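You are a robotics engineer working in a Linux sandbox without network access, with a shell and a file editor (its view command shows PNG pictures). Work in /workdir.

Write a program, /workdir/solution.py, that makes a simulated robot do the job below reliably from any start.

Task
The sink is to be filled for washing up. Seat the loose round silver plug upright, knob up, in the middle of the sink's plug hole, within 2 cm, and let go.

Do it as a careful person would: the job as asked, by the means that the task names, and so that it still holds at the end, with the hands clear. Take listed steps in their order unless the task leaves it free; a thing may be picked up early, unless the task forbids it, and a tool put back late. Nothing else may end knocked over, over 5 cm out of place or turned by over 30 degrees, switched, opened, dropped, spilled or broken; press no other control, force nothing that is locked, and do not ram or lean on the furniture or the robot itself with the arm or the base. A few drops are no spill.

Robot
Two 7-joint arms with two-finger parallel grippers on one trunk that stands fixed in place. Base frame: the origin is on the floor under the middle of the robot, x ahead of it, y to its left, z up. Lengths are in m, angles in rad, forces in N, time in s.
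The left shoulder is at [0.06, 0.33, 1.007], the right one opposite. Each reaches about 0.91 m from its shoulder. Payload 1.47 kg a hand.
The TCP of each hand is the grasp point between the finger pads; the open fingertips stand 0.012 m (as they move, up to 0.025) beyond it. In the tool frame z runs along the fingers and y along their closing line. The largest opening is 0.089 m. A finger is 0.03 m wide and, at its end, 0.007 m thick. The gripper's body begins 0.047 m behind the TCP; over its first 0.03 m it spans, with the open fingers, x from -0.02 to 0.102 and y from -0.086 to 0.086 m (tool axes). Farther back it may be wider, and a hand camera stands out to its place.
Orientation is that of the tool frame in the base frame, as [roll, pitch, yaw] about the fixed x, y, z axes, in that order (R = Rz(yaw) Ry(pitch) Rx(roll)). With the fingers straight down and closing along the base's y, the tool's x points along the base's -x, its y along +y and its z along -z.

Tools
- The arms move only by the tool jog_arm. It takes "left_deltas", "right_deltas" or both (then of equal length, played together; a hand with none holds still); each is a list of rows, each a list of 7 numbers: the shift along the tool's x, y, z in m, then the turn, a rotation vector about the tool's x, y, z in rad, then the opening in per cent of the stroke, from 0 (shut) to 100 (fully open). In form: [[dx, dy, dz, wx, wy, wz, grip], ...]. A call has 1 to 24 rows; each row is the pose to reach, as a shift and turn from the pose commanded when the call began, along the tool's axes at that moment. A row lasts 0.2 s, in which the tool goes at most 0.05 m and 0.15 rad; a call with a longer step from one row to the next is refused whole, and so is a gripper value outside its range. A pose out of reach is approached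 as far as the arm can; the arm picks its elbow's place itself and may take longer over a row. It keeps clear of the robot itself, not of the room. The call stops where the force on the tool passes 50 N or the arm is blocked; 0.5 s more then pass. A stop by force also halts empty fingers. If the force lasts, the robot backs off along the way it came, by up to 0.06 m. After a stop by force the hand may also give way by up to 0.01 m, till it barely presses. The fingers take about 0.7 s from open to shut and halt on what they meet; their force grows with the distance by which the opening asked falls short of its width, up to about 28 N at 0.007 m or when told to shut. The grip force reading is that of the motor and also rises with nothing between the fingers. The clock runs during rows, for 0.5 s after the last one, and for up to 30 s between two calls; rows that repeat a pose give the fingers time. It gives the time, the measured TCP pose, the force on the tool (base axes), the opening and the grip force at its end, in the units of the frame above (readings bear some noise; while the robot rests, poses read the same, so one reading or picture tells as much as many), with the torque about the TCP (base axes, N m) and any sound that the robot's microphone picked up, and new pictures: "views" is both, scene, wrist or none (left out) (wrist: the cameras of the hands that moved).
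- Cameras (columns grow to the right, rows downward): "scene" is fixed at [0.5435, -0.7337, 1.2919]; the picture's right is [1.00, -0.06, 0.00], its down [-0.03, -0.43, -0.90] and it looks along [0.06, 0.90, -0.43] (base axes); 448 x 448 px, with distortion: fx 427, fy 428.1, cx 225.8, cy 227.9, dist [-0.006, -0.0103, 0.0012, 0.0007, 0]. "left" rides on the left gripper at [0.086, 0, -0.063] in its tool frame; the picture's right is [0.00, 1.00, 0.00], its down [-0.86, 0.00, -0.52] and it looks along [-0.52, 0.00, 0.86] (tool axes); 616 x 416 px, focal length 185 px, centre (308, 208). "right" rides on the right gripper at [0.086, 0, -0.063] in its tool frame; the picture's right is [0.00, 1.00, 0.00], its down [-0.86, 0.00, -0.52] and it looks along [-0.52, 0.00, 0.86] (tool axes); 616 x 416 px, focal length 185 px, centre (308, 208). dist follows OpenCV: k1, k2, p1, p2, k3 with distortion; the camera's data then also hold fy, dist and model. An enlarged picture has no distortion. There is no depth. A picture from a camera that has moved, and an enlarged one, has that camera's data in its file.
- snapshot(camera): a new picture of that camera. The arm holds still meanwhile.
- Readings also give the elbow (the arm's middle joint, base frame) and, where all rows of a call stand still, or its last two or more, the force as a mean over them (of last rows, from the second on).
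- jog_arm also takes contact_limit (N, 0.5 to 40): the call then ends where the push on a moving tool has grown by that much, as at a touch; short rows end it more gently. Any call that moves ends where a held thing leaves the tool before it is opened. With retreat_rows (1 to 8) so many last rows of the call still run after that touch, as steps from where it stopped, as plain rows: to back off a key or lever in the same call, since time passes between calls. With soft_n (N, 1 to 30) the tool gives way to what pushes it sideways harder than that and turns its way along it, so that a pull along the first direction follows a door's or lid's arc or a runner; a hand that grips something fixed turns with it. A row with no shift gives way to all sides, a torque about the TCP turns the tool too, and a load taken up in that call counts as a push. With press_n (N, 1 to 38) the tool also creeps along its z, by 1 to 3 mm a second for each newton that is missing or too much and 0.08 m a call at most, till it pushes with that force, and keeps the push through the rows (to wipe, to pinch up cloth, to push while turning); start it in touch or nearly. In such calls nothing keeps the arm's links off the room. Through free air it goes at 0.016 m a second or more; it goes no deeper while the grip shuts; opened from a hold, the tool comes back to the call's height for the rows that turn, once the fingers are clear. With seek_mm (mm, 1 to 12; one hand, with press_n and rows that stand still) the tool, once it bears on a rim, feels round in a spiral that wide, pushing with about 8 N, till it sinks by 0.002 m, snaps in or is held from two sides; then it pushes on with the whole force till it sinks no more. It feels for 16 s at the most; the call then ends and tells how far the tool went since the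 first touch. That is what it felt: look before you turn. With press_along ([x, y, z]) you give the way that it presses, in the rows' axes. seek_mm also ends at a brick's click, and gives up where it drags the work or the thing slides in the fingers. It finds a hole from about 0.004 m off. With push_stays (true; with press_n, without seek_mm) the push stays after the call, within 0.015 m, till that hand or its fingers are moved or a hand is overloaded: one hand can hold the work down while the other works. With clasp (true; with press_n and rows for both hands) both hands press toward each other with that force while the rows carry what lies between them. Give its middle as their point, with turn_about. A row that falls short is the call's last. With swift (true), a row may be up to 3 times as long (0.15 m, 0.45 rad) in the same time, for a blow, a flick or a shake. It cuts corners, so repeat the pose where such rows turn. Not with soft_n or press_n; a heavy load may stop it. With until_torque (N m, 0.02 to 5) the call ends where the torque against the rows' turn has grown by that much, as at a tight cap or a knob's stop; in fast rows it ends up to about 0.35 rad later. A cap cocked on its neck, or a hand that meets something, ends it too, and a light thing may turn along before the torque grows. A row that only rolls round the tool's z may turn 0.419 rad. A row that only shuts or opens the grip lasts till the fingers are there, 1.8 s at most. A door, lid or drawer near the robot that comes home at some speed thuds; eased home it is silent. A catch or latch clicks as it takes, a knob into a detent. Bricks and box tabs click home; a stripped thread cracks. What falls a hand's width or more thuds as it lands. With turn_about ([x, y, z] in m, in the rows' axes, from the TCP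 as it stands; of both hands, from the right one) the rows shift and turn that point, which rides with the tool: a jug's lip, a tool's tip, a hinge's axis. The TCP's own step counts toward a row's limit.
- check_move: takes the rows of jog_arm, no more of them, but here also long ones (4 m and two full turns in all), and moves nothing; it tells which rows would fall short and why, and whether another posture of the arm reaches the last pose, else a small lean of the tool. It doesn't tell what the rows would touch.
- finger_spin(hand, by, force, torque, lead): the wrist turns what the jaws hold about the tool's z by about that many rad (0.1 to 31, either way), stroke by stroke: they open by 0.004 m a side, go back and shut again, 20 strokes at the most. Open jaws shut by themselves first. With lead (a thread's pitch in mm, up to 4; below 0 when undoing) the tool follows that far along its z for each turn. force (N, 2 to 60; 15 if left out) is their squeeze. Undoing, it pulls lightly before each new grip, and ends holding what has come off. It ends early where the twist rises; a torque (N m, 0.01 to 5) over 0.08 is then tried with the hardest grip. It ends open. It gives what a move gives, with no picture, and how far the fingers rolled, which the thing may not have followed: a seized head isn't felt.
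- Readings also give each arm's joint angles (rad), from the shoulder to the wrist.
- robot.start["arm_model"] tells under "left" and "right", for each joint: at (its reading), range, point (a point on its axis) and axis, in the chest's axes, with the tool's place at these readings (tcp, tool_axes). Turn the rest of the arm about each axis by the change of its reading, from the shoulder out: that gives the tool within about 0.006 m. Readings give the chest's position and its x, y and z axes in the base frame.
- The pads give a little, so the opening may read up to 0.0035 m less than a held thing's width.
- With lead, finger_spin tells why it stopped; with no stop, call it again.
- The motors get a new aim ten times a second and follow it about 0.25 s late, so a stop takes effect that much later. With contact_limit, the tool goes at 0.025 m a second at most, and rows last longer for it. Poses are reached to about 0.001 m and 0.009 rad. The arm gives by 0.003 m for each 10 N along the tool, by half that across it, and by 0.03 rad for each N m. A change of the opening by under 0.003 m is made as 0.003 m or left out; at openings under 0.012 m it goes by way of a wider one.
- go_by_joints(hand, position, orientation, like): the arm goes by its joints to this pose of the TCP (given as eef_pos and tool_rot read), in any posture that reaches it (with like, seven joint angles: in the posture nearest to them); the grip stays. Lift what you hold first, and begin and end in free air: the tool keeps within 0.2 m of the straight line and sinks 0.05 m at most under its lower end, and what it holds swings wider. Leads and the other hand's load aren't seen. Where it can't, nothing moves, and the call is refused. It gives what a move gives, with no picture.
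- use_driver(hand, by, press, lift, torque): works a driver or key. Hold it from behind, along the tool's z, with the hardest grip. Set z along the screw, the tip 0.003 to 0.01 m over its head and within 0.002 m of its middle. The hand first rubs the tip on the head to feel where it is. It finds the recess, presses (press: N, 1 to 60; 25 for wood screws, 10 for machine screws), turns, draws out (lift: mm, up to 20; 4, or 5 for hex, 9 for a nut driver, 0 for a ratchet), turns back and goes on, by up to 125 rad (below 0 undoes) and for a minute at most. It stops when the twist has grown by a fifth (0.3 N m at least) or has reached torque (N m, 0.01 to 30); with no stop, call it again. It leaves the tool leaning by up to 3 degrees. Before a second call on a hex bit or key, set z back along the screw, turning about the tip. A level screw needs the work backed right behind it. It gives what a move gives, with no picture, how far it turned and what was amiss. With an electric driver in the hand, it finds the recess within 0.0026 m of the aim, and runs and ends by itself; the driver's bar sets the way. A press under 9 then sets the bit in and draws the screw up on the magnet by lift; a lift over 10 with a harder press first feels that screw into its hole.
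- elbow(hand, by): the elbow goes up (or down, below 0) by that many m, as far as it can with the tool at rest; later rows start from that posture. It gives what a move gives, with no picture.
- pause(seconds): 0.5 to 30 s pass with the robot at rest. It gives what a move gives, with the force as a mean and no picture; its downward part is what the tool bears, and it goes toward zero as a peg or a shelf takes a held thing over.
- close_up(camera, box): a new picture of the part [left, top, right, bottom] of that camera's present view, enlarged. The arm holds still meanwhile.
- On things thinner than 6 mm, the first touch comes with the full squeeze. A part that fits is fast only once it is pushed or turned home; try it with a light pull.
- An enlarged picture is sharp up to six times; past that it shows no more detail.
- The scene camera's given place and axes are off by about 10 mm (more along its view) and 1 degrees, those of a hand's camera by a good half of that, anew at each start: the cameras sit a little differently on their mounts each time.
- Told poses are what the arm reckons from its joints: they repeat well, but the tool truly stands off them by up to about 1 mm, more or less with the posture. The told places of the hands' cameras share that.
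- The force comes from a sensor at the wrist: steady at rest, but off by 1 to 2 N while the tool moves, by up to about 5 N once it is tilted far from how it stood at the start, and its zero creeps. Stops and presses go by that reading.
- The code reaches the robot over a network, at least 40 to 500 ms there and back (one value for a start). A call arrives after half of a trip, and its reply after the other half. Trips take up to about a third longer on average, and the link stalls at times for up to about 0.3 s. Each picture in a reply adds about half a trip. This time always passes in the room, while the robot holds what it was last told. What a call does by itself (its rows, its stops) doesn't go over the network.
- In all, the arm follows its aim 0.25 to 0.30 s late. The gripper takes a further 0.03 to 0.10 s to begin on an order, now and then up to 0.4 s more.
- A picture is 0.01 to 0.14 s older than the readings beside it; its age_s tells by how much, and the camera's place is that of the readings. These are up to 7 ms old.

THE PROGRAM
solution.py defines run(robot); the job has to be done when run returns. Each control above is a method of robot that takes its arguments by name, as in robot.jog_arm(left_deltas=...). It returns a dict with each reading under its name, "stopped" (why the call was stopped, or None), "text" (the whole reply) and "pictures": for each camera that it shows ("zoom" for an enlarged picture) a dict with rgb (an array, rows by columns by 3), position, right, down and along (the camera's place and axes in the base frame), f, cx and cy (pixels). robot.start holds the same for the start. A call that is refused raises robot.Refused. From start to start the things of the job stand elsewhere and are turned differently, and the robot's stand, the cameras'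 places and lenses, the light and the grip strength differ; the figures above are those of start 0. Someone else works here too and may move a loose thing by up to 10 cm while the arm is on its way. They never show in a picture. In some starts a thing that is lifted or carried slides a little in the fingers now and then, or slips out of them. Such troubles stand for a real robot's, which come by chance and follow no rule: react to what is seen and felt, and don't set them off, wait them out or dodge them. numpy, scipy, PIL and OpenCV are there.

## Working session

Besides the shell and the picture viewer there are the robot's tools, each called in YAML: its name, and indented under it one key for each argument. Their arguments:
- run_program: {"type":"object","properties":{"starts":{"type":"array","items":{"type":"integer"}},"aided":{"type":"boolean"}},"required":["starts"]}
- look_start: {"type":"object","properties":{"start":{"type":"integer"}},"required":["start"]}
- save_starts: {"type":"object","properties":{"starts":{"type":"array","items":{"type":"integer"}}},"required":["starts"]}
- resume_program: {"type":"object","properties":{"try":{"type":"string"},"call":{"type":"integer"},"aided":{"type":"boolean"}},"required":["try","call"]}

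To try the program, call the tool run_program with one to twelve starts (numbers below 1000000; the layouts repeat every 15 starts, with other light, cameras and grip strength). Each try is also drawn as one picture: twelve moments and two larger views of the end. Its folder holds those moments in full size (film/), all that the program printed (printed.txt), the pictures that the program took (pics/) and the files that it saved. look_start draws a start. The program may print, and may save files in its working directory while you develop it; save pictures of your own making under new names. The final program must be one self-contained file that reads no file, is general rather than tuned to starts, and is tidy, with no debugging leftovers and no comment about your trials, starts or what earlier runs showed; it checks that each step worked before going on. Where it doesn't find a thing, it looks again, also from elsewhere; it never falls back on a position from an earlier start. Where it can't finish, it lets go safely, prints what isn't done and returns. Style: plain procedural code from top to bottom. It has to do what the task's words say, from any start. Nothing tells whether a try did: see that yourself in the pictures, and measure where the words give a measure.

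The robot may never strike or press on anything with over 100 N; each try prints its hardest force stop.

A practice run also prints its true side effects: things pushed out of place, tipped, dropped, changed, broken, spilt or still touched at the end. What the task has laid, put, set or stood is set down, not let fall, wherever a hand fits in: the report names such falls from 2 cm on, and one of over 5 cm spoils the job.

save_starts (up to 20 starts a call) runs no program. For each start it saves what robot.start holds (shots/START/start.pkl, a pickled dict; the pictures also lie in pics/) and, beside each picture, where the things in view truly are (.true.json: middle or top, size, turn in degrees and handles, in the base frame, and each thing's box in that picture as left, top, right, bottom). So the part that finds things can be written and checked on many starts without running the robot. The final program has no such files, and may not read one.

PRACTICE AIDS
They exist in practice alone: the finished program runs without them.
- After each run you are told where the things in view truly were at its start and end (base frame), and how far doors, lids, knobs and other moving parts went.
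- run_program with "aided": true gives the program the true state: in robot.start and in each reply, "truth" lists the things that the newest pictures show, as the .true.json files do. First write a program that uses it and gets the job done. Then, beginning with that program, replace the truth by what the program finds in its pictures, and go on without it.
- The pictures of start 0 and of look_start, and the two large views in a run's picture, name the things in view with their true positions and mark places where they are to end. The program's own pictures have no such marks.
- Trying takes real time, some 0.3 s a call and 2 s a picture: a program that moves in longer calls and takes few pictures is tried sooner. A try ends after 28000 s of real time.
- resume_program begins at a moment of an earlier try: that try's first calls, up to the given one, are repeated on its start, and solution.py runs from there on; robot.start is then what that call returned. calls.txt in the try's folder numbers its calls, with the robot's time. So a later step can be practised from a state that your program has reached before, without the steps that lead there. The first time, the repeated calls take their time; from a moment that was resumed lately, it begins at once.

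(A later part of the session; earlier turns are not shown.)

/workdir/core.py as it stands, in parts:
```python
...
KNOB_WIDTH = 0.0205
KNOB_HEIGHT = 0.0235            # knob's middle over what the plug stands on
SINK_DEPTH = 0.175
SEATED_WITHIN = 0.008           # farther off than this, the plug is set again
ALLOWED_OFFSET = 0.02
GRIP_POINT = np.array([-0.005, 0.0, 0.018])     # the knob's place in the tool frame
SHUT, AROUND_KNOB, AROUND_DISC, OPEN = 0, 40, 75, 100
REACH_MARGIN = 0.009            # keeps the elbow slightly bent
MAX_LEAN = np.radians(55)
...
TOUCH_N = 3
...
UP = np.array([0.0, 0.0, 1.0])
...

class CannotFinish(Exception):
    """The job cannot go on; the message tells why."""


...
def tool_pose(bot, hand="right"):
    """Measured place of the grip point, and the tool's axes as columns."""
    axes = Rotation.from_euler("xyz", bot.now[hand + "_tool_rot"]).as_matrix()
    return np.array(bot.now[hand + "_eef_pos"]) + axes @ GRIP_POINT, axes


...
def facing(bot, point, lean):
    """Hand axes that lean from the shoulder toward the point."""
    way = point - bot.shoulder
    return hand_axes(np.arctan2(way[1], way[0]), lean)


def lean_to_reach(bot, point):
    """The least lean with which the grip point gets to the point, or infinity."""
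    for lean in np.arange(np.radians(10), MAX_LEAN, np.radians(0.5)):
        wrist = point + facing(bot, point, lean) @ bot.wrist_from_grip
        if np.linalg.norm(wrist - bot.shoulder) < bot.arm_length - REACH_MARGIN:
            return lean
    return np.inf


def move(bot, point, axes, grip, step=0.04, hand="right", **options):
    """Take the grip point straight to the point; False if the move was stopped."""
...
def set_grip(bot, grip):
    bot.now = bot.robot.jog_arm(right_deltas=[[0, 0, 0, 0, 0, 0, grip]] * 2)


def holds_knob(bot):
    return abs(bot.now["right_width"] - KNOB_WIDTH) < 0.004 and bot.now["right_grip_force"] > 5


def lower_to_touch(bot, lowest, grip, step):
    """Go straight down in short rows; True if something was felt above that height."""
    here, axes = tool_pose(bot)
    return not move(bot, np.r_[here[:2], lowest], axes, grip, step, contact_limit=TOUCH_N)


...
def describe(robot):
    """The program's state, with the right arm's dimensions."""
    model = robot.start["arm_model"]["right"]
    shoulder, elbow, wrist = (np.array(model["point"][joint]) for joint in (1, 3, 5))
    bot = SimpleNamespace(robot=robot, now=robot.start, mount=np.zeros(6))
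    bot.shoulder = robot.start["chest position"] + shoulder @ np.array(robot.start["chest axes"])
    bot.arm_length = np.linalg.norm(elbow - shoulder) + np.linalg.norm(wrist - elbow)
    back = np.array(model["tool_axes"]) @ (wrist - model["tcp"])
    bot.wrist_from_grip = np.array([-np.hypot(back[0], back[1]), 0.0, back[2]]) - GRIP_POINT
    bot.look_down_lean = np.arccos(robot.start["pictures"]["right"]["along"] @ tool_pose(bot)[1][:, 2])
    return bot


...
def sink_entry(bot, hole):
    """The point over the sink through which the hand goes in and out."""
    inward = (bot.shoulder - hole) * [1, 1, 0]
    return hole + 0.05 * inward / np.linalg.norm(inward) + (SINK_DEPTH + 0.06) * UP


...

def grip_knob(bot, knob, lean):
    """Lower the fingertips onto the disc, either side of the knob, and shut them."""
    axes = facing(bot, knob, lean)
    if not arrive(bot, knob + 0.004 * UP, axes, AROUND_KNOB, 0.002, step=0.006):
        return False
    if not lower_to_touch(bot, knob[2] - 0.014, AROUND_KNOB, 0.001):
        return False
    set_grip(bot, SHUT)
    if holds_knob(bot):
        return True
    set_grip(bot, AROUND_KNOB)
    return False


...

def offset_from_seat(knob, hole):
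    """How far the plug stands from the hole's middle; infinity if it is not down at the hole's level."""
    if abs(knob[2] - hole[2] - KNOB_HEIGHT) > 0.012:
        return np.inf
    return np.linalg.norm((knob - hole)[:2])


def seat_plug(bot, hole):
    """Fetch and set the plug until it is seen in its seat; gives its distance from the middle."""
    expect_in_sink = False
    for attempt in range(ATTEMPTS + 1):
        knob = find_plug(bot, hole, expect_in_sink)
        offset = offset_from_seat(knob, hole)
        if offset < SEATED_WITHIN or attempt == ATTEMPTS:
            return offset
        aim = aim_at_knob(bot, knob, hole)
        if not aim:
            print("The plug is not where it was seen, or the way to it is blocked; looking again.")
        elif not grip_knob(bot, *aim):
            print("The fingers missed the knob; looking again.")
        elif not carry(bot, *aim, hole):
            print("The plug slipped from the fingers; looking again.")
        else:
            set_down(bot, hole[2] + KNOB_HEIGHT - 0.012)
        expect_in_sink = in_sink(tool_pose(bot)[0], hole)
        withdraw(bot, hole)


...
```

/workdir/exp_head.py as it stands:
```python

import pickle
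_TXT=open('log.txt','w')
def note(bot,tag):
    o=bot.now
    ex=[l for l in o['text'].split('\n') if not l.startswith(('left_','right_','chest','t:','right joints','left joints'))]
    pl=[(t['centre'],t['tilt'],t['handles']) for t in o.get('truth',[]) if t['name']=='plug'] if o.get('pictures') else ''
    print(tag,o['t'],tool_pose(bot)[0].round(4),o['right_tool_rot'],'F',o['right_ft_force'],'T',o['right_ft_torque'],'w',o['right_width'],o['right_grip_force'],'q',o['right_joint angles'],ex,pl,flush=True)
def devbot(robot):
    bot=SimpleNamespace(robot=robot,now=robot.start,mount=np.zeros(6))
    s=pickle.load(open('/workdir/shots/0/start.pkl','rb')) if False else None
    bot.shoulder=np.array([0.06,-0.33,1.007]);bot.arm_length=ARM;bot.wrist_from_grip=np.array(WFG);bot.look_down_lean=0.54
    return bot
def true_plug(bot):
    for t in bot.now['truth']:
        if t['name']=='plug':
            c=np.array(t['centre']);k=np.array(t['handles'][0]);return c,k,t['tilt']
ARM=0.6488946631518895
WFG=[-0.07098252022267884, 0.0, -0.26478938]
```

run_program:
  starts: [0,1,2,3,4,5,6,7,8,9,10,12]
  aided: true

```text
start 0: the program ran to its end; ended at 32 s after 12 calls; force stops 0; side effects: wash sink drain1 plug was dropped, not set down; picture: runs/013_start0/film.png
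truly, at the start (base frame, m): plug middle [0.655, 0.069, 0.925], turned 0.0 degrees; kitchen sink plug hole top [0.823, -0.225, 0.74], turned -90.0 degrees; microwave door middle [0.708, 0.556, 0.991], turned to 0.0 degrees (shut 0.0, open 100.0); microwave power dial middle [0.68, 0.326, 1.044], turned to 180.0 degrees (shut 0.0, open 180.0); microwave timer dial middle [0.68, 0.326, 0.947], turned to -0.0 degrees (shut 0.0, open 300.0)
truly, at the end (base frame, m): plug middle [0.725, -0.124, 0.753], turned -19.0 degrees; kitchen sink plug hole top [0.823, -0.225, 0.74], turned -90.0 degrees; microwave door middle [0.708, 0.556, 0.991], turned to 0.0 degrees (shut 0.0, open 100.0); tub of dish soap middle [0.745, -0.605, 0.932], turned 0.0 degrees; microwave power dial middle [0.68, 0.326, 1.044], turned to 180.0 degrees (shut 0.0, open 180.0); microwave timer dial middle [0.68, 0.326, 0.947], turned to -0.0 degrees (shut 0.0, open 300.0)
truly, parts that move: microwave door turns from 0 (shut) to 100 (open) degrees: 0 at the start, 0 to 0 on the way, 0 at the end; microwave power dial turns from 0 (shut) to 180 (open) degrees: 180 at the start, 180 to 180 on the way, 180 at the end; microwave timer dial turns from 0 (shut) to 300 (open) degrees: -0 at the start, -0 to -0 on the way, -0 at the end
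DROP frac 0.52 [-0.098  0.101  0.013] 0 [0. 0. 1.]
[0. 0. 0.]

start 1: the program ran to its end; ended at 34 s after 13 calls; force stops 0; side effects: wash sink drain1 plug was dropped, not set down; picture: runs/013_start1/film.png
truly, at the start (base frame, m): plug middle [0.655, 0.019, 0.925], turned 0.0 degrees; kitchen sink plug hole top [0.823, -0.275, 0.74], turned -90.0 degrees; microwave power dial middle [0.68, 0.276, 1.044], turned to 180.0 degrees (shut 0.0, open 180.0); microwave timer dial middle [0.68, 0.276, 0.947], turned to -0.0 degrees (shut 0.0, open 300.0)
truly, at the end (base frame, m): plug middle [0.695, -0.115, 0.753], turned -24.0 degrees; kitchen sink plug hole top [0.823, -0.275, 0.74], turned -90.0 degrees; tap spout middle [0.989, -0.342, 1.182], turned to 60.0 degrees (shut 0.0, open 60.0); microwave power dial middle [0.68, 0.276, 1.044], turned to 180.0 degrees (shut 0.0, open 180.0); microwave door middle [0.708, 0.506, 0.991], turned to 0.0 degrees (shut 0.0, open 100.0); microwave timer dial middle [0.68, 0.276, 0.947], turned to -0.0 degrees (shut 0.0, open 300.0)
truly, parts that move: microwave power dial turns from 0 (shut) to 180 (open) degrees: 180 at the start, 180 to 180 on the way, 180 at the end; microwave timer dial turns from 0 (shut) to 300 (open) degrees: -0 at the start, -0 to -0 on the way, -0 at the end; microwave door turns from 0 (shut) to 100 (open) degrees: 0 at the start, 0 to 0 on the way, 0 at the end; tap spout turns from 0 (shut) to 60 (open) degrees: 60 at the start, 60 to 60 on the way, 60 at the end
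DROP frac 0.33 [-0.128  0.16   0.013] 0 [0. 0. 1.]
[0. 0. 0.]

start 2: the program ran to its end; ended at 31 s after 13 calls; force stops 0; side effects: wash sink drain1 plug was dropped, not set down; picture: runs/013_start2/film.png
truly, at the start (base frame, m): plug middle [0.655, 0.069, 0.925], turned 0.0 degrees; kitchen sink plug hole top [0.823, -0.225, 0.74], turned -90.0 degrees; microwave power dial middle [0.68, 0.326, 1.044], turned to 180.0 degrees (shut 0.0, open 180.0); microwave timer dial middle [0.68, 0.326, 0.947], turned to -0.0 degrees (shut 0.0, open 300.0)
truly, at the end (base frame, m): plug middle [0.696, -0.125, 0.753], turned -53.0 degrees; kitchen sink plug hole top [0.823, -0.225, 0.74], turned -90.0 degrees; tap spout middle [0.989, -0.292, 1.182], turned to 60.0 degrees (shut 0.0, open 60.0); tub of dish soap middle [0.747, -0.605, 0.932], turned 0.0 degrees; microwave door middle [0.708, 0.556, 0.991], turned to 0.0 degrees (shut 0.0, open 100.0)
truly, parts that move: microwave power dial turns from 0 (shut) to 180 (open) degrees: 180 at the start, 180 to 180 on the way, 180 at the end; microwave timer dial turns from 0 (shut) to 300 (open) degrees: -0 at the start, -0 to -0 on the way, -0 at the end; microwave door turns from 0 (shut) to 100 (open) degrees: 0 at the start, 0 to 0 on the way, 0 at the end; tap spout turns from 0 (shut) to 60 (open) degrees: 60 at the start, 60 to 60 on the way, 60 at the end
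DROP frac 0.19 [-0.127  0.1    0.013] 0 [0. 0. 1.]
[0. 0. 0.]

start 3: the program ran to its end; ended at 47 s after 19 calls; force stops 0; side effects: wash sink drain1 plug was dropped, not set down; picture: runs/013_start3/film.png
truly, at the start (base frame, m): plug middle [0.655, 0.019, 0.925], turned 0.0 degrees; kitchen sink plug hole top [0.823, -0.275, 0.74], turned -90.0 degrees; microwave door middle [0.708, 0.506, 0.991], turned to 0.0 degrees (shut 0.0, open 100.0); microwave power dial middle [0.68, 0.276, 1.044], turned to 180.0 degrees (shut 0.0, open 180.0); microwave timer dial middle [0.68, 0.276, 0.947], turned to -0.0 degrees (shut 0.0, open 300.0)
truly, at the end (base frame, m): plug middle [0.714, -0.157, 0.753], turned -25.0 degrees; kitchen sink plug hole top [0.823, -0.275, 0.74], turned -90.0 degrees; tap lever middle [1.028, -0.335, 0.982], turned to 0.0 degrees (shut 0.0, open 40.0); tap spout middle [0.989, -0.342, 1.182], turned to 60.0 degrees (shut 0.0, open 60.0); microwave door middle [0.708, 0.506, 0.991], turned to 0.0 degrees (shut 0.0, open 100.0); microwave power dial middle [0.68, 0.276, 1.044], turned to 180.0 degrees (shut 0.0, open 180.0); microwave timer dial middle [0.68, 0.276, 0.947], turned to -0.0 degrees (shut 0.0, open 300.0)
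truly, parts that move: microwave door turns from 0 (shut) to 100 (open) degrees: 0 at the start, 0 to 0 on the way, 0 at the end; microwave power dial turns from 0 (shut) to 180 (open) degrees: 180 at the start, 180 to 180 on the way, 180 at the end; microwave timer dial turns from 0 (shut) to 300 (open) degrees: -0 at the start, -0 to -0 on the way, -0 at the end; tap lever turns from 0 (shut) to 40 (open) degrees: 0 at the start, 0 to 0 on the way, 0 at the end; tap spout turns from 0 (shut) to 60 (open) degrees: 60 at the start, 60 to 60 on the way, 60 at the end
DROP frac 0.61 [-0.109  0.118  0.013] 0 [0. 0. 1.]
[0. 0. 0.]

start 4: the program ran to its end; ended at 33 s after 13 calls; force stops 0; side effects: wash sink drain1 plug was dropped, not set down; picture: runs/013_start4/film.png
truly, at the start (base frame, m): plug middle [0.655, 0.019, 0.925], turned 0.0 degrees; kitchen sink plug hole top [0.823, -0.275, 0.74], turned -90.0 degrees; microwave power dial middle [0.68, 0.276, 1.044], turned to 180.0 degrees (shut 0.0, open 180.0); microwave timer dial middle [0.68, 0.276, 0.947], turned to -0.0 degrees (shut 0.0, open 300.0)
truly, at the end (base frame, m): plug middle [0.68, -0.107, 0.753], turned -23.0 degrees; kitchen sink plug hole top [0.823, -0.275, 0.74], turned -90.0 degrees; tap spout middle [0.989, -0.342, 1.182], turned to 60.0 degrees (shut 0.0, open 60.0); tub of dish soap middle [0.896, -0.655, 0.932], turned 0.0 degrees; microwave door middle [0.708, 0.506, 0.991], turned to 0.0 degrees (shut 0.0, open 100.0); microwave timer dial middle [0.68, 0.276, 0.947], turned to -0.0 degrees (shut 0.0, open 300.0)
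truly, parts that move: microwave power dial turns from 0 (shut) to 180 (open) degrees: 180 at the start, 180 to 180 on the way, 180 at the end; microwave timer dial turns from 0 (shut) to 300 (open) degrees: -0 at the start, -0 to -0 on the way, -0 at the end; microwave door turns from 0 (shut) to 100 (open) degrees: 0 at the start, 0 to 0 on the way, 0 at the end; tap spout turns from 0 (shut) to 60 (open) degrees: 60 at the start, 60 to 60 on the way, 60 at the end
DROP frac 0.29 [-0.143  0.168  0.013] 0 [0. 0. 1.]
[0. 0. 0.]

start 5: the program ran to its end; ended at 32 s after 12 calls; force stops 0; side effects: wash sink drain1 plug was dropped, not set down; picture: runs/013_start5/film.png
truly, at the start (base frame, m): plug middle [0.705, 0.069, 0.925], turned 0.0 degrees; kitchen sink plug hole top [0.873, -0.225, 0.74], turned -90.0 degrees; microwave door middle [0.758, 0.556, 0.991], turned to 0.0 degrees (shut 0.0, open 100.0); microwave power dial middle [0.73, 0.326, 1.044], turned to 180.0 degrees (shut 0.0, open 180.0)
truly, at the end (base frame, m): plug middle [0.751, -0.063, 0.753], turned -26.0 degrees; kitchen sink plug hole top [0.873, -0.225, 0.74], turned -90.0 degrees; tap lever middle [1.078, -0.285, 0.982], turned to 0.0 degrees (shut 0.0, open 40.0); tap spout middle [1.039, -0.292, 1.182], turned to 60.0 degrees (shut 0.0, open 60.0); microwave door middle [0.758, 0.556, 0.991], turned to 0.0 degrees (shut 0.0, open 100.0); microwave power dial middle [0.73, 0.326, 1.044], turned to 180.0 degrees (shut 0.0, open 180.0)
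truly, parts that move: microwave door turns from 0 (shut) to 100 (open) degrees: 0 at the start, 0 to 0 on the way, 0 at the end; microwave power dial turns from 0 (shut) to 180 (open) degrees: 180 at the start, 180 to 180 on the way, 180 at the end; microwave timer dial turns from 0 (shut) to 300 (open) degrees: -0 at the start, -0 to -0 on the way, -0 at the end; tap lever turns from 0 (shut) to 40 (open) degrees: 0 at the start, 0 to 0 on the way, 0 at the end; tap spout turns from 0 (shut) to 60 (open) degrees: 60 at the start, 60 to 60 on the way, 60 at the end
DROP frac 0.38 [-0.122  0.162  0.013] 0 [0. 0. 1.]
[0. 0. 0.]

start 6: the program ran to its end; ended at 37 s after 13 calls; force stops 0; side effects: wash sink drain1 plug was dropped, not set down; picture: runs/013_start6/film.png
truly, at the start (base frame, m): plug middle [0.655, 0.069, 0.925], turned 0.0 degrees; kitchen sink plug hole top [0.823, -0.225, 0.74], turned -90.0 degrees; microwave power dial middle [0.68, 0.326, 1.044], turned to 180.0 degrees (shut 0.0, open 180.0)
truly, at the end (base frame, m): plug middle [0.726, -0.11, 0.753], turned -23.0 degrees; kitchen sink plug hole top [0.823, -0.225, 0.74], turned -90.0 degrees; tap spout middle [0.989, -0.292, 1.182], turned to 60.0 degrees (shut 0.0, open 60.0); microwave power dial middle [0.68, 0.326, 1.044], turned to 180.0 degrees (shut 0.0, open 180.0); tub of dish soap middle [0.851, -0.605, 0.932], turned 0.0 degrees; microwave timer dial middle [0.68, 0.326, 0.947], turned to -0.0 degrees (shut 0.0, open 300.0); microwave door middle [0.708, 0.556, 0.991], turned to 0.0 degrees (shut 0.0, open 100.0)
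truly, parts that move: microwave power dial turns from 0 (shut) to 180 (open) degrees: 180 at the start, 180 to 180 on the way, 180 at the end; microwave timer dial turns from 0 (shut) to 300 (open) degrees: -0 at the start, -0 to -0 on the way, -0 at the end; microwave door turns from 0 (shut) to 100 (open) degrees: 0 at the start, 0 to 0 on the way, 0 at the end; tap spout turns from 0 (shut) to 60 (open) degrees: 60 at the start, 60 to 60 on the way, 60 at the end
DROP frac 0.54 [-0.097  0.115  0.013] 0 [0. 0. 1.]
[0. 0. 0.]

start 7: the program ran to its end; ended at 31 s after 12 calls; force stops 0; side effects: wash sink drain1 plug was dropped, not set down; picture: runs/013_start7/film.png
truly, at the start (base frame, m): plug middle [0.655, 0.069, 0.925], turned 0.0 degrees; kitchen sink plug hole top [0.823, -0.225, 0.74], turned -90.0 degrees; microwave door middle [0.708, 0.556, 0.991], turned to 0.0 degrees (shut 0.0, open 100.0); microwave power dial middle [0.68, 0.326, 1.044], turned to 180.0 degrees (shut 0.0, open 180.0); microwave timer dial middle [0.68, 0.326, 0.947], turned to -0.0 degrees (shut 0.0, open 300.0)
truly, at the end (base frame, m): plug middle [0.741, -0.1, 0.753], turned -5.0 degrees; kitchen sink plug hole top [0.823, -0.225, 0.74], turned -90.0 degrees; tap lever middle [1.028, -0.285, 0.982], turned to 0.0 degrees (shut 0.0, open 40.0); tap spout middle [0.989, -0.292, 1.182], turned to 60.0 degrees (shut 0.0, open 60.0); microwave door middle [0.708, 0.556, 0.991], turned to 0.0 degrees (shut 0.0, open 100.0); microwave power dial middle [0.68, 0.326, 1.044], turned to 180.0 degrees (shut 0.0, open 180.0)
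truly, parts that move: microwave door turns from 0 (shut) to 100 (open) degrees: 0 at the start, 0 to 0 on the way, 0 at the end; microwave power dial turns from 0 (shut) to 180 (open) degrees: 180 at the start, 180 to 180 on the way, 180 at the end; microwave timer dial turns from 0 (shut) to 300 (open) degrees: -0 at the start, -0 to -0 on the way, -0 at the end; tap lever turns from 0 (shut) to 40 (open) degrees: 0 at the start, 0 to 0 on the way, 0 at the end; tap spout turns from 0 (shut) to 60 (open) degrees: 60 at the start, 60 to 60 on the way, 60 at the end
DROP frac 0.48 [-0.082  0.125  0.013] 0 [0. 0. 1.]
[0. 0. 0.]

start 8: the program ran to its end; ended at 43 s after 19 calls; force stops 0; side effects: wash sink drain1 plug tipped; wash sink drain1 plug was dropped, not set down; picture: runs/013_start8/film.png
truly, at the start (base frame, m): plug middle [0.705, 0.069, 0.925], turned 0.0 degrees; kitchen sink plug hole top [0.873, -0.225, 0.74], turned -90.0 degrees; microwave power dial middle [0.73, 0.326, 1.044], turned to 180.0 degrees (shut 0.0, open 180.0); microwave timer dial middle [0.73, 0.326, 0.947], turned to -0.0 degrees (shut 0.0, open 300.0)
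truly, at the end (base frame, m): plug middle [0.769, -0.075, 0.757], turned 101.0 degrees; kitchen sink plug hole top [0.873, -0.225, 0.74], turned -90.0 degrees; microwave power dial middle [0.73, 0.326, 1.044], turned to 180.0 degrees (shut 0.0, open 180.0); microwave timer dial middle [0.73, 0.326, 0.947], turned to -0.0 degrees (shut 0.0, open 300.0)
truly, parts that move: microwave power dial turns from 0 (shut) to 180 (open) degrees: 180 at the start, 180 to 180 on the way, 180 at the end; microwave timer dial turns from 0 (shut) to 300 (open) degrees: -0 at the start, -0 to -0 on the way, -0 at the end
DROP frac 0.40 [-0.104  0.15   0.017] 139 [ 0.42 -0.53 -0.74]
[0. 0. 0.]

start 9: the program ran to its end; ended at 29 s after 12 calls; force stops 0; side effects: wash sink drain1 plug was dropped, not set down; picture: runs/013_start9/film.png
truly, at the start (base frame, m): plug middle [0.655, 0.069, 0.925], turned 0.0 degrees; kitchen sink plug hole top [0.823, -0.225, 0.74], turned -90.0 degrees; microwave door middle [0.708, 0.556, 0.991], turned to 0.0 degrees (shut 0.0, open 100.0); microwave power dial middle [0.68, 0.326, 1.044], turned to 180.0 degrees (shut 0.0, open 180.0); microwave timer dial middle [0.68, 0.326, 0.947], turned to -0.0 degrees (shut 0.0, open 300.0)
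truly, at the end (base frame, m): plug middle [0.752, -0.142, 0.753], turned -21.0 degrees; kitchen sink plug hole top [0.823, -0.225, 0.74], turned -90.0 degrees; tap lever middle [1.028, -0.285, 0.982], turned to 0.0 degrees (shut 0.0, open 40.0); tap spout middle [0.989, -0.292, 1.182], turned to 60.0 degrees (shut 0.0, open 60.0); microwave door middle [0.708, 0.556, 0.991], turned to 0.0 degrees (shut 0.0, open 100.0); microwave power dial middle [0.68, 0.326, 1.044], turned to 180.0 degrees (shut 0.0, open 180.0); tub of dish soap middle [0.848, -0.605, 0.932], turned 0.0 degrees; microwave timer dial middle [0.68, 0.326, 0.947], turned to -0.0 degrees (shut 0.0, open 300.0)
truly, parts that move: microwave door turns from 0 (shut) to 100 (open) degrees: 0 at the start, 0 to 0 on the way, 0 at the end; microwave power dial turns from 0 (shut) to 180 (open) degrees: 180 at the start, 180 to 180 on the way, 180 at the end; microwave timer dial turns from 0 (shut) to 300 (open) degrees: -0 at the start, -0 to -0 on the way, -0 at the end; tap lever turns from 0 (shut) to 40 (open) degrees: 0 at the start, 0 to 0 on the way, 0 at the end; tap spout turns from 0 (shut) to 60 (open) degrees: 60 at the start, 60 to 60 on the way, 60 at the end
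DROP frac 0.58 [-0.071  0.083  0.013] 0 [0. 0. 1.]
[0. 0. 0.]

start 10: the program ran to its end; ended at 33 s after 13 calls; force stops 0; side effects: wash sink drain1 plug was dropped, not set down; picture: runs/013_start10/film.png
truly, at the start (base frame, m): plug middle [0.655, 0.019, 0.925], turned 0.0 degrees; kitchen sink plug hole top [0.823, -0.275, 0.74], turned -90.0 degrees; microwave power dial middle [0.68, 0.276, 1.044], turned to 180.0 degrees (shut 0.0, open 180.0); microwave timer dial middle [0.68, 0.276, 0.947], turned to -0.0 degrees (shut 0.0, open 300.0)
truly, at the end (base frame, m): plug middle [0.773, -0.381, 0.753], turned -62.0 degrees; kitchen sink plug hole top [0.823, -0.275, 0.74], turned -90.0 degrees; microwave power dial middle [0.68, 0.276, 1.044], turned to 180.0 degrees (shut 0.0, open 180.0); microwave door middle [0.708, 0.506, 0.991], turned to 0.0 degrees (shut 0.0, open 100.0); microwave timer dial middle [0.68, 0.276, 0.947], turned to -0.0 degrees (shut 0.0, open 300.0); tub of dish soap middle [0.818, -0.699, 0.932], turned 0.0 degrees
truly, parts that move: microwave power dial turns from 0 (shut) to 180 (open) degrees: 180 at the start, 180 to 180 on the way, 180 at the end; microwave timer dial turns from 0 (shut) to 300 (open) degrees: -0 at the start, -0 to -0 on the way, -0 at the end; microwave door turns from 0 (shut) to 100 (open) degrees: 0 at the start, 0 to 0 on the way, 0 at the end
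DROP frac 0.20 [-0.05  -0.106  0.013] 0 [0. 0. 1.]
[0. 0. 0.]

start 12: the program ran to its end; ended at 35 s after 13 calls; force stops 0; side effects: wash sink drain1 plug was dropped, not set down; picture: runs/013_start12/film.png
truly, at the start (base frame, m): plug middle [0.655, 0.069, 0.925], turned 0.0 degrees; kitchen sink plug hole top [0.823, -0.225, 0.74], turned -90.0 degrees; microwave power dial middle [0.68, 0.326, 1.044], turned to 180.0 degrees (shut 0.0, open 180.0); microwave timer dial middle [0.68, 0.326, 0.947], turned to -0.0 degrees (shut 0.0, open 300.0)
truly, at the end (base frame, m): plug middle [0.713, -0.1, 0.753], turned -15.0 degrees; kitchen sink plug hole top [0.823, -0.225, 0.74], turned -90.0 degrees; microwave power dial middle [0.68, 0.326, 1.044], turned to 180.0 degrees (shut 0.0, open 180.0); tub of dish soap middle [0.753, -0.605, 0.932], turned 0.0 degrees; microwave timer dial middle [0.68, 0.326, 0.947], turned to -0.0 degrees (shut 0.0, open 300.0); microwave door middle [0.708, 0.556, 0.991], turned to 0.0 degrees (shut 0.0, open 100.0)
truly, parts that move: microwave power dial turns from 0 (shut) to 180 (open) degrees: 180 at the start, 180 to 180 on the way, 180 at the end; microwave timer dial turns from 0 (shut) to 300 (open) degrees: -0 at the start, -0 to -0 on the way, -0 at the end; microwave door turns from 0 (shut) to 100 (open) degrees: 0 at the start, 0 to 0 on the way, 0 at the end
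DROP frac 0.42 [-0.11   0.125  0.013] 0 [0. 0. 1.]
[0. 0. 0.]
```

```bash
cd /workdir && cat > plan.py <<'E'

SINK_FLOOR = np.array([[-0.193, -0.205], [0.133, 0.205]])
WALL_SLOPE = 0.1
def hand_balls(width):
    half = width / 2
    balls = [(x, side * y, z, r) for side in (-1, 1) for x, y, z, r in (
        (0.011, half + 0.003, 0.012, 0.004), (-0.011, half + 0.003, 0.012, 0.004),
        (0.005, half + 0.028, -0.05, 0.015), (-0.005, half + 0.028, -0.05, 0.015),
        (0.0, 0.015, -0.10, 0.038), (0.085, 0.01, -0.063, 0.018))]
    return np.array(balls + [(0, 0, z, 0.042) for z in (-0.14, -0.17, -0.20, -0.23)])

def plan(bot,hole,point,width,normal,verbose=True):
    grid=np.mgrid[-2.6:2.61:0.1,-0.6:0.61:0.05,-0.6:0.61:0.05].reshape(3,-1).T
    axes=Rotation.from_euler('xyz',grid[:,::-1]*[1,-1,1]).as_matrix()@np.diag([1.,-1,-1])
    balls=hand_balls(width)
    places=point+(balls[:,:3]-GRIP_POINT)@axes.transpose(0,2,1)
    flange=point+axes@(np.array([0,0,-0.2468])-GRIP_POINT)
    to=bot.shoulder-flange;z=axes[:,:,2];side=to-(to*z).sum(1)[:,None]*z
    wrist=flange+0.076*side/np.linalg.norm(side,axis=1)[:,None]
    places=np.concatenate([places,wrist[:,None]],1)-hole;rad=np.r_[balls[:,3],0.05]
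    inside=np.minimum(places[...,:2]-SINK_FLOOR[0],SINK_FLOOR[1]-places[...,:2]).min(-1)+WALL_SLOPE*np.minimum(places[...,2],SINK_DEPTH)
    above=places[...,2]-SINK_DEPTH
    room=np.where((inside>0)&(above>0),np.hypot(inside,above),np.maximum(inside,above))
    room=np.minimum(room,places[...,2]+0.01)-rad
    room=room.min(1)
    ok=(np.linalg.norm(wrist-bot.shoulder,axis=1)<bot.arm_length-REACH_MARGIN)&(np.abs(axes[:,:,1]@normal)<0.25)
    score=np.where(ok,np.minimum(room,0.02)-0.01*np.abs(axes[:,:,1]@normal)-0.005*np.hypot(grid[:,1],grid[:,2])-0.001*np.abs(grid[:,0]),-1)
    i=score.argmax()
    if verbose: print('plan',grid[i].round(2),'room %.3f'%room[i],ok[i])
    return axes[i],(room[i] if ok[i] else -1)
E
cat > t1.py <<'E'
exec(open('core.py').read());exec(open('exp_head.py').read().replace("open('log.txt','w')","None"));exec(open('plan.py').read())
import time
bot=devbot(SimpleNamespace(start=None))
for hole in (np.array([0.823,-0.225,0.74]),np.array([0.873,-0.225,0.74])):
  print(hole)
  for rel in ((-0.129,0.144),(-0.146,-0.127),(-0.104,0.15),(-0.143,0.168),(-0.128,0.16),(-0.155,0.168),(-0.155,-0.168),(-0.05,0.168),(0.05,0.15),(0.09,0),(0.05,-0.1)):
    out=[]
    for w in (0.034,0.08):
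        t=time.time();a,r=plan(bot,hole,hole+[*rel,0.022],w,UP,False);out.append(round(r*1000))
    print(rel,out,round(time.time()-t,2))
E
python3 t1.py
```

```text
[ 0.823 -0.225  0.74 ]
(-0.129, 0.144) [21, 19] 0.1
(-0.146, -0.127) [27, 20] 0.09
(-0.104, 0.15) [21, 21] 0.09
(-0.143, 0.168) [21, 7] 0.09
(-0.128, 0.16) [20, 17] 0.09
(-0.155, 0.168) [20, 4] 0.09
(-0.155, -0.168) [20, 5] 0.09
(-0.05, 0.168) [22, 23] 0.09
(0.05, 0.15) [12, 12] 0.09
(0.09, 0) [19, 13] 0.09
(0.05, -0.1) [31, 30] 0.09
[ 0.873 -0.225  0.74 ]
(-0.129, 0.144) [21, 19] 0.09
(-0.146, -0.127) [27, 22] 0.09
(-0.104, 0.15) [27, 20] 0.09
(-0.143, 0.168) [20, 3] 0.09
(-0.128, 0.16) [21, 13] 0.09
(-0.155, 0.168) [13, -1] 0.09
(-0.155, -0.168) [17, 2] 0.09
(-0.05, 0.168) [13, 13] 0.09
(0.05, 0.15) [-1000, -1000] 0.09
(0.09, 0) [-1000, -1000] 0.09
(0.05, -0.1) [-1000, -1000] 0.09
```

```bash
cd /workdir && cat > exp4.py <<'E'
def look(bot,tag):
    s=bot.robot.snapshot(camera='right')
    t=[t for t in s['truth'] if t['name']=='plug']
    if t:
        t=t[0];c=np.array(t['centre']);n=np.array(t['handles'][0])-c
        p,R=tool_pose(bot)
        print('   ',tag,c,'tilt',t['tilt'],(n/np.linalg.norm(n)).round(2),'in hand',(R.T@(c-p)+GRIP_POINT).round(4))
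def run(robot):
    bot=devbot(robot);hole=np.array([0.823,-0.225,0.74])
    disc=np.array([0.694,-0.081,0.764])
    axes,room=plan(bot,hole,disc,0.082,UP)
    at=disc+axes@(GRIP_POINT-[0,0,0.011])
    move(bot,sink_entry(bot,hole),axes,92);note(bot,'entry')
    move(bot,at-0.06*axes[:,2],axes,92,0.02,contact_limit=5);note(bot,'over')
    move(bot,at,axes,92,0.01,contact_limit=5);note(bot,'at');look(bot,'at')
    set_grip(bot,0);note(bot,'grip');look(bot,'grip')
    move(bot,at+0.02*UP,axes,0,0.01);look(bot,'lift')
    spot=hole+[-0.1,0.08,0.045]
    ax=facing(bot,spot,0.1)
    move(bot,spot,ax,0,0.02);note(bot,'spot');look(bot,'spot')
    lower_to_touch(bot,0.75,0,0.002);note(bot,'touch');look(bot,'touch')
    way=ax[:,0]*[1,1,0];way/=np.linalg.norm(way)
    for i in range(4):
        R=tool_pose(bot)[1]
        rows=[[*(R.T@way*0.025*k/8).tolist(),0,0,0,0] for k in range(1,9)]
        bot.now=robot.jog_arm(right_deltas=rows,press_n=10,press_along=(R.T@-UP).tolist(),views='wrist');note(bot,'roll');look(bot,'roll')
E
cat core.py exp_head.py plan.py exp4.py > solution.py
```

```text
(no output)
```

resume_program:
  try: "011_start36"
  call: 24
  aided: true

```text
start 36: the program ran to its end; ended at 77 s after 20 calls; force stops 0; side effects: wash sink drain1 plug tipped; wash sink drain1 plug is still touched; picture: runs/014_start36/film.png
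truly, at the start (base frame, m): plug middle [0.655, 0.069, 0.925], turned 0.0 degrees; kitchen sink plug hole top [0.823, -0.225, 0.74], turned -90.0 degrees; microwave power dial middle [0.68, 0.326, 1.044], turned to 180.0 degrees (shut 0.0, open 180.0); microwave timer dial middle [0.68, 0.326, 0.947], turned to -0.0 degrees (shut 0.0, open 300.0)
truly, at the end (base frame, m): plug middle [0.785, -0.129, 0.755], turned 173.0 degrees; kitchen sink plug hole top [0.823, -0.225, 0.74], turned -90.0 degrees; microwave power dial middle [0.68, 0.326, 1.044], turned to 180.0 degrees (shut 0.0, open 180.0); microwave timer dial middle [0.68, 0.326, 0.947], turned to -0.0 degrees (shut 0.0, open 300.0); left sink unit sink cupboard door middle [0.527, -0.024, 0.443], turned to 0.0 degrees (shut 0.0, open 94.0); microwave door middle [0.708, 0.556, 0.991], turned to 0.0 degrees (shut 0.0, open 100.0)
truly, parts that move: microwave power dial turns from 0 (shut) to 180 (open) degrees: 180 at the start, 180 to 180 on the way, 180 at the end; microwave timer dial turns from 0 (shut) to 300 (open) degrees: -0 at the start, -0 to -0 on the way, -0 at the end; microwave door turns from 0 (shut) to 100 (open) degrees: 0 at the start, 0 to 0 on the way, 0 at the end; left sink unit sink cupboard door turns from 0 (shut) to 94 (open) degrees: 0 at the start, 0 to 0 on the way, 0 at the end
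.03, 0.0, 0.0] w 0.0675 27.5 q [0.314, 1.037, -0.049, 1.023, 0.333, 1.159, 0.859] [] 
    grip [ 0.694 -0.081  0.754] tilt 179 [ 0.  0. -1.] in hand [0.0022 0.001  0.0204]
    lift [ 0.694 -0.081  0.774] tilt 179 [-0.11  0.   -0.99] in hand [0.0025 0.0009 0.0205]
spot 63.3 [ 0.7236 -0.1446  0.7849] [-3.14, -0.105, 0.276] F [-0.1, -0.2, -0.4] T [0.03, -0.03, 0.0] w 0.0675 27.8 q [0.279, 0.874, -0.01, 1.251, 0.014, 0.911, -0.01] [] 
    spot [ 0.731 -0.144  0.782] tilt 159 [ 0.35  0.   -0.94] in hand [0.0019 0.0014 0.0216]
touch 67.7 [ 0.7236 -0.1447  0.7583] [-3.14, -0.105, 0.274] F [-0.2, 0.0, 0.2] T [0.0, -0.05, 0.0] w 0.0675 27.8 q [0.278, 0.915, -0.01, 1.257, 0.014, 0.866, -0.009] ["stopped in row 17 (right hand): the force on the tool changed by as much as was asked; the commanded pose now lies on the row's line, as far along as the tool got"] 
    touch [ 0.731 -0.144  0.756] tilt 159 [ 0.35  0.   -0.94] in hand [0.002  0.0013 0.021 ]
roll 70.4 [ 0.749  -0.1369  0.7574] [-3.138, -0.114, 0.274] F [-3.4, -0.8, 10.4] T [0.0, 0.07, 0.01] w 0.0675 27.1 q [0.276, 1.035, -0.007, 1.047, 0.014, 0.948, -0.009] [] [([0.752, -0.138, 0.755], 170, [[0.752, -0.14, 0.746]])]
    roll [ 0.752 -0.138  0.755] tilt 170 [ 0.   -0.22 -0.98] in hand [-0.0027  0.0019  0.0207]
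roll 73.2 [ 0.773  -0.1301  0.757 ] [-3.138, -0.114, 0.274] F [-3.2, -0.9, 9.0] T [0.06, 0.04, 0.02] w 0.0675 27.8 q [0.274, 1.208, -0.007, 0.728, 0.012, 1.091, -0.007] [] [([0.776, -0.131, 0.755], 170, [[0.776, -0.133, 0.746]])]
    roll [ 0.776 -0.131  0.755] tilt 170 [ 0.   -0.22 -0.98] in hand [-0.0026  0.0017  0.0203]
roll 75.2 [ 0.7817 -0.1278  0.7573] [-3.138, -0.117, 0.274] F [-2.4, -0.5, 9.1] T [0.04, 0.03, 0.02] w 0.0675 27.0 q [0.274, 1.358, -0.007, 0.452, 0.012, 1.215, -0.005] ['right hand out of reach, approached as far as the arm can: row 4 (row 4: the arm is stretched; short by 0.003 m and 0.0 rad)'] [([0.785, -0.129, 0.755], 170, [[0.785, -0.13, 0.746]])]
    roll [ 0.785 -0.129  0.755] tilt 170 [ 0.   -0.11 -0.99] in hand [-0.0025  0.002   0.0206]
roll 76.7 [ 0.7818 -0.1278  0.7573] [-3.136, -0.115, 0.274] F [-2.4, -0.3, 8.7] T [0.02, 0.0, 0.01] w 0.0675 27.9 q [0.272, 1.4, -0.007, 0.375, 0.012, 1.251, -0.005] ['right hand out of reach, approached as far as the arm can: row 1 (row 1: the arm is stretched; short by 0.002 m and 0.0 rad)'] [([0.785, -0.129, 0.755], 170, [[0.785, -0.13, 0.746]])]
    roll [ 0.785 -0.129  0.755] tilt 170 [ 0.   -0.11 -0.99] in hand [-0.0025  0.0021  0.0206]
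```

```bash
cd /workdir && cp core.py core_v1.py && python3 - <<'E'
s=open('core.py').read()
def rep(a,b,n=1):
    global s
    assert s.count(a)>=1,a
    s=s.replace(a,b) if n==0 else s.replace(a,b,n)

rep('''SINK_DEPTH = 0.175
''','''DISC_WIDTH = 0.068
DISC_TO_KNOB = 0.0175
TIPPED = np.radians(41)         # slope of a plug that rests on its knob and its rim
SINK_DEPTH = 0.175
SINK_FLOOR = np.array([[-0.193, -0.205], [0.133, 0.205]])      # corners, from the hole
WALL_SLOPE = 0.1
''')
rep('''SHUT, AROUND_KNOB, AROUND_DISC, OPEN = 0, 40, 75, 100
''','''RIM_DEPTH = 0.008               # the disc is held this much deeper in the fingers
STROKE = 0.089
SHUT, AROUND_KNOB, HALF_OPEN, OPEN = 0, 40, 75, 95
''')
rep('AROUND_DISC','HALF_OPEN',0)
rep('''def lean_to_reach(bot, point):
    """The least lean with which the grip point gets to the point, or infinity."""
    for lean in np.arange(np.radians(10), MAX_LEAN, np.radians(0.5)):
        wrist = point + facing(bot, point, lean) @ bot.wrist_from_grip
        if np.linalg.norm(wrist - bot.shoulder) < bot.arm_length - REACH_MARGIN:
            return lean
    return np.inf
''','''def wrist_place(bot, point, axes):
    """Where the wrist joint is for these hand axes: behind the hand, offset toward the shoulder."""
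    fingers = axes[..., 2]
    behind = point - axes @ GRIP_POINT - bot.hand_length * fingers
    inward = np.cross(fingers, np.cross(bot.shoulder - behind, fingers))
    return behind + bot.wrist_offset * inward / np.linalg.norm(inward, axis=-1, keepdims=True)


def reaches(bot, point, axes):
    stretch = np.linalg.norm(wrist_place(bot, point, axes) - bot.shoulder, axis=-1)
    return stretch < bot.arm_length - REACH_MARGIN


def lean_to_reach(bot, point):
    """The least lean with which the grip point gets to the point, or infinity."""
    for lean in np.arange(np.radians(10), MAX_LEAN, np.radians(0.5)):
        if reaches(bot, point, facing(bot, point, lean)):
            return lean
    return np.inf


def room_in_sink(bot, hole, point, axes, grip):
    """How far hand and wrist, taken as balls, keep from the sink; negative if out of reach."""
    half = STROKE * grip / 200
    balls = np.array([(x, side * y, z, radius) for side in (-1, 1) for x, y, z, radius in (
        (0.011, half + 0.003, 0.012, 0.004), (-0.011, half + 0.003, 0.012, 0.004),      # fingertips
        (0.0, half + 0.024, -0.052, 0.020), (0.085, 0.01, -0.063, 0.018),              # knuckles, camera
        (0.0, 0.015, -0.10, 0.038), (0.0, 0.005, -0.15, 0.040), (0.0, 0.005, -0.19, 0.040))])
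    places = point + (balls[:, :3] - GRIP_POINT) @ np.swapaxes(axes, -1, -2)
    places = np.concatenate([places, wrist_place(bot, point, axes)[..., None, :]], axis=-2) - hole
    flat, height = places[..., :2], places[..., 2]
    from_wall = np.minimum(flat - SINK_FLOOR[0], SINK_FLOOR[1] - flat).min(axis=-1) + WALL_SLOPE * height
    gaps = np.hypot(from_wall.clip(0), (height - SINK_DEPTH).clip(0))
    gaps[..., balls[:, 2].tolist().index(-0.063)] = np.minimum(gaps[..., 3], height[..., 3])
    gaps[..., 10] = np.minimum(gaps[..., 10], height[..., 10])
    return np.where(reaches(bot, point, axes), (gaps - np.r_[balls[:, 3], 0.04]).min(axis=-1), -1.0)
''')
rep('''def holds_knob(bot):
    return abs(bot.now["right_width"] - KNOB_WIDTH) < 0.004 and bot.now["right_grip_force"] > 5
''','''def holds(bot, width):
    return abs(bot.now["right_width"] - width) < 0.004 and bot.now["right_grip_force"] > 5
''')
rep('holds_knob(bot)','holds(bot, KNOB_WIDTH)',0)
rep('''    bot.wrist_from_grip = np.array([-np.hypot(back[0], back[1]), 0.0, back[2]]) - GRIP_POINT
''','''    bot.wrist_offset, bot.hand_length = np.hypot(back[0], back[1]), -back[2]
''')
rep('''def grip_knob(bot, knob, lean):
    """Lower the fingertips onto the disc, either side of the knob, and shut them."""
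    axes = facing(bot, knob, lean)
''','''def grip_knob(bot, knob, axes):
    """Lower the fingertips onto the disc, either side of the knob, and shut them."""
''')
rep('''        elif not grip_knob(bot, *aim):''','''        elif not grip_knob(bot, aim[0], facing(bot, *aim)):''')
rep('''def offset_from_seat(''','''def open_floor(bot, hole):
    """The point over the floor with room and reach all round, and the hand's axes there."""
    point = hole + [-0.075, 0.0, 0.08]
    return point, facing(bot, point, lean_to_reach(bot, point + 0.03 * UP))


def room_for_postures(bot, hole, point, grip):
    """For each of the postures, the least room on the way from the open floor to the point."""
    start, axes = open_floor(bot, hole)
    turns = Rotation.from_matrix(axes.T @ POSTURES).as_rotvec()
    return np.min([room_in_sink(bot, hole, start + share * (point - start),
                                axes @ Rotation.from_rotvec(share * turns).as_matrix(), grip)
                   for share in (0.25, 0.5, 0.75, 1.0)], axis=0)


def best_posture(room, merit):
    """The posture of the highest merit among those with room enough."""
    score = np.where(room > 0.002, merit + 60 * np.minimum(room, 0.015), -np.inf)
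    if np.isinf(score.max()):
        raise CannotFinish("the plug lies where the hand cannot get at it")
    return POSTURES[score.argmax()]


def plan_shift(bot, hole, held, axis, grip):
    """Hand axes to take the plug with, and to set it on the open floor as nearly upright as may be."""
    askew = np.abs(POSTURES[:, :, 1] @ axis)
    room = room_for_postures(bot, hole, held, grip)
    taking = best_posture(np.where(askew < 0.3, room, 0), -POSTURES[:, :, 2] @ axis - askew)
    turned = POSTURES @ (taking.T @ axis)
    spot = np.r_[open_floor(bot, hole)[0][:2], hole[2] + KNOB_HEIGHT]
    room = room_for_postures(bot, hole, spot, grip)
    placing = best_posture(room, 5 * turned[:, 2])
    if (placing @ taking.T @ axis)[2] < 0.3:
        # Too little to right it at once: tip it sideways, where the hand can lean the most.
        placing = best_posture(room, -5 * np.linalg.norm(
            np.c_[turned[:, 0], np.abs(turned[:, 1]), turned[:, 2]] - [0, np.sin(TIPPED), -np.cos(TIPPED)], axis=1))
    return taking, placing


def shift_to_open_floor(bot, hole, knob, axis):
    """Move a plug that is overturned or near a wall to the open floor; False if that went wrong."""
    upright = axis[2] > 0
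    grip, width = (AROUND_KNOB, KNOB_WIDTH) if upright else (OPEN, DISC_WIDTH)
    held = knob if upright else knob - DISC_TO_KNOB * axis
    taking, placing = plan_shift(bot, hole, held, axis, grip)
    middle, level = open_floor(bot, hole)
    over = held + 0.05 * UP
    there = (move(bot, sink_entry(bot, hole), facing(bot, hole, lean_to_reach(bot, sink_entry(bot, hole))), grip)
             and move(bot, middle, level, grip, 0.03) and move(bot, over, taking, grip, 0.02, contact_limit=8))
    if there and upright:
        gripped = grip_knob(bot, knob, taking)
    elif there and move(bot, held + RIM_DEPTH * taking[:, 2], taking, grip, 0.005, contact_limit=TOUCH_N):
        set_grip(bot, SHUT)
        gripped = holds(bot, width)
    else:
        gripped = False
    if gripped:
        for point, axes in ((over, taking), (middle, level), (middle - 0.02 * UP, placing)):
            gripped = gripped and move(bot, point, axes, SHUT, 0.02) and holds(bot, width)
    if gripped:
        lower_to_touch(bot, hole[2] + 0.004, SHUT, 0.0025)
    set_grip(bot, grip)
    here, axes = tool_pose(bot)
    move(bot, np.r_[here[:2], middle[2]], axes, grip, 0.015)
    move(bot, middle, level, grip, 0.02)
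    return gripped


def offset_from_seat(''')
rep('''

class CannotFinish''','''# Hand axes to choose from in tight places: any heading the wrist allows, tilted either way.
TILTS = np.radians(np.arange(-42, 43, 3))
POSTURES = Rotation.from_euler("xyz", np.stack(np.meshgrid(TILTS, TILTS, np.arange(-2.4, 2.7, 0.1)), axis=-1)
                               .reshape(-1, 3)).as_matrix() @ np.diag([1.0, -1.0, -1.0])


class CannotFinish''')
open('core.py','w').write(s)
E
cat > t2.py <<'E'
exec(open('core.py').read())
import pickle,time
bot=describe(SimpleNamespace(start=pickle.load(open('shots/0/start.pkl','rb'))))
def ang(R): return np.degrees([np.arctan2(R[1,0],R[0,0]),np.arcsin(R[2,0]),np.arcsin(R[2,1])]).round()
for hole in (np.array([0.823,-0.225,0.74]),np.array([0.823,-0.275,0.74]),np.array([0.873,-0.225,0.74])):
  print(hole,np.degrees(lean_to_reach(bot,hole+KNOB_HEIGHT*UP)))
  for rel,az,tilt in (((-0.129,0.144),0,180),((-0.075,0),0,180),((-0.075,0.0),90,139),((-0.075,0.0),-90,139),((-0.075,0.0),0,139),((-0.075,0.0),180,139),((-0.104,0.15),-52,139),((-0.143,0.168),0,0),((-0.146,-0.127),45,139)):
    a,t=np.radians([az,tilt]);n=np.array([np.sin(t)*np.cos(a),np.sin(t)*np.sin(a),np.cos(t)])
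    t0=time.time()
    try:
        g=40 if tilt==0 else 95
        R1,R2=plan_shift(bot,hole,hole+[*rel,0.023],n,g);m=R2@R1.T@n
        print(rel,az,tilt,ang(R1),ang(R2),'room',room_in_sink(bot,hole,hole+[*rel,0.023],R1,g).round(3),'-> tilt %.0f az %.0f'%(np.degrees(np.arccos(m[2])),np.degrees(np.arctan2(m[1],m[0]))),round(time.time()-t0,1))
    except CannotFinish as e: print(rel,az,tilt,e)
E
python3 t2.py
```

```text
[ 0.823 -0.225  0.74 ] 13.500000000000005
(-0.129, 0.144) 0 180 [-52. -36.  -7.] [-109.    3.  -24.] room 0.015 -> tilt 139 az -90 0.6
(-0.075, 0) 0 180 [80. 42.  0.] [-63.   6. -24.] room 0.02 -> tilt 138 az 90 0.6
(-0.075, 0.0) 90 139 [-92.  42.  -7.] [-120.  -36.   10.] room 0.025 -> tilt 60 az 64 0.6
(-0.075, 0.0) -90 139 [92. 42. -2.] [-103.  -39.    0.] room 0.042 -> tilt 58 az 76 0.6
(-0.075, 0.0) 0 139 [-29. -27. -32.] [ 92. -18.   3.] room 0.017 -> tilt 139 az 90 0.6
(-0.075, 0.0) 180 139 [-6. 27.  8.] [86. 27.  5.] room 0.017 -> tilt 139 az -90 0.6
(-0.104, 0.15) -52 139 [126.  42.  11.] [-103.  -39.    0.] room 0.027 -> tilt 58 az 76 0.6
(-0.143, 0.168) 0 0 [-52. -12.  -0.] [-138.  -12.    0.] room 0.015 -> tilt 0 az -160 0.6
(-0.146, -0.127) 45 139 [ 40. -24.  -0.] [ 52.  42. -18.] room 0.015 -> tilt 70 az 65 0.6
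[ 0.823 -0.275  0.74 ] 12.500000000000004
(-0.129, 0.144) 0 180 [-57. -30.   0.] [109.   9.  15.] room 0.018 -> tilt 138 az 89 0.6
(-0.075, 0) 0 180 [80. 42.  0.] [-63.   6. -24.] room 0.022 -> tilt 138 az 90 0.6
(-0.075, 0.0) 90 139 [-92.  42.  -4.] [-120.  -36.   10.] room 0.033 -> tilt 60 az 63 0.6
(-0.075, 0.0) -90 139 [92. 42. -0.] [-103.  -39.    0.] room 0.041 -> tilt 58 az 76 0.6
(-0.075, 0.0) 0 139 [149.  30.  33.] [74. 21. 17.] room 0.019 -> tilt 138 az -90 0.6
(-0.075, 0.0) 180 139 [-6. 27.  8.] [86. 27.  5.] room 0.015 -> tilt 139 az -90 0.6
(-0.104, 0.15) -52 139 [126.  42.  11.] [-103.  -39.    0.] room 0.027 -> tilt 58 az 76 0.6
(-0.143, 0.168) 0 0 [-52. -12.  -0.] [-138.  -12.    0.] room 0.015 -> tilt 0 az -160 0.6
(-0.146, -0.127) 45 139 [ 34. -30.   8.] [-120.   42.  -20.] room 0.015 -> tilt 61 az -101 0.6
[ 0.873 -0.225  0.74 ] 26.500000000000025
(-0.129, 0.144) 0 180 [ 29.  15. -12.] [ 6. 15. 29.] room 0.015 -> tilt 139 az -90 0.6
(-0.075, 0) 0 180 [80. 42.  0.] [-63.   6. -24.] room 0.019 -> tilt 138 az 90 0.6
(-0.075, 0.0) 90 139 [-86.  33. -10.] [-86.  33. -10.] room 0.024 -> tilt 139 az 90 0.5
(-0.075, 0.0) -90 139 [86. 39.  5.] [86. 39.  5.] room 0.018 -> tilt 139 az -90 0.5
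(-0.075, 0.0) 0 139 [143.  21.  33.] [80.  9.  9.] room 0.017 -> tilt 139 az -90 0.5
(-0.075, 0.0) 180 139 [-6. 27.  8.] [86. 27.  5.] room 0.017 -> tilt 139 az -90 0.5
(-0.104, 0.15) -52 139 [120.  42.  15.] [120. -27.  11.] room 0.009 -> tilt 71 az -56 0.5
(-0.143, 0.168) 0 0 [-40.  -9.  -9.] [-126.   -9.   -9.] room 0.014 -> tilt 0 az 22 0.5
(-0.146, -0.127) 45 139 [34. -9. -3.] [97. -9. 15.] room 0.015 -> tilt 140 az 90 0.5
```

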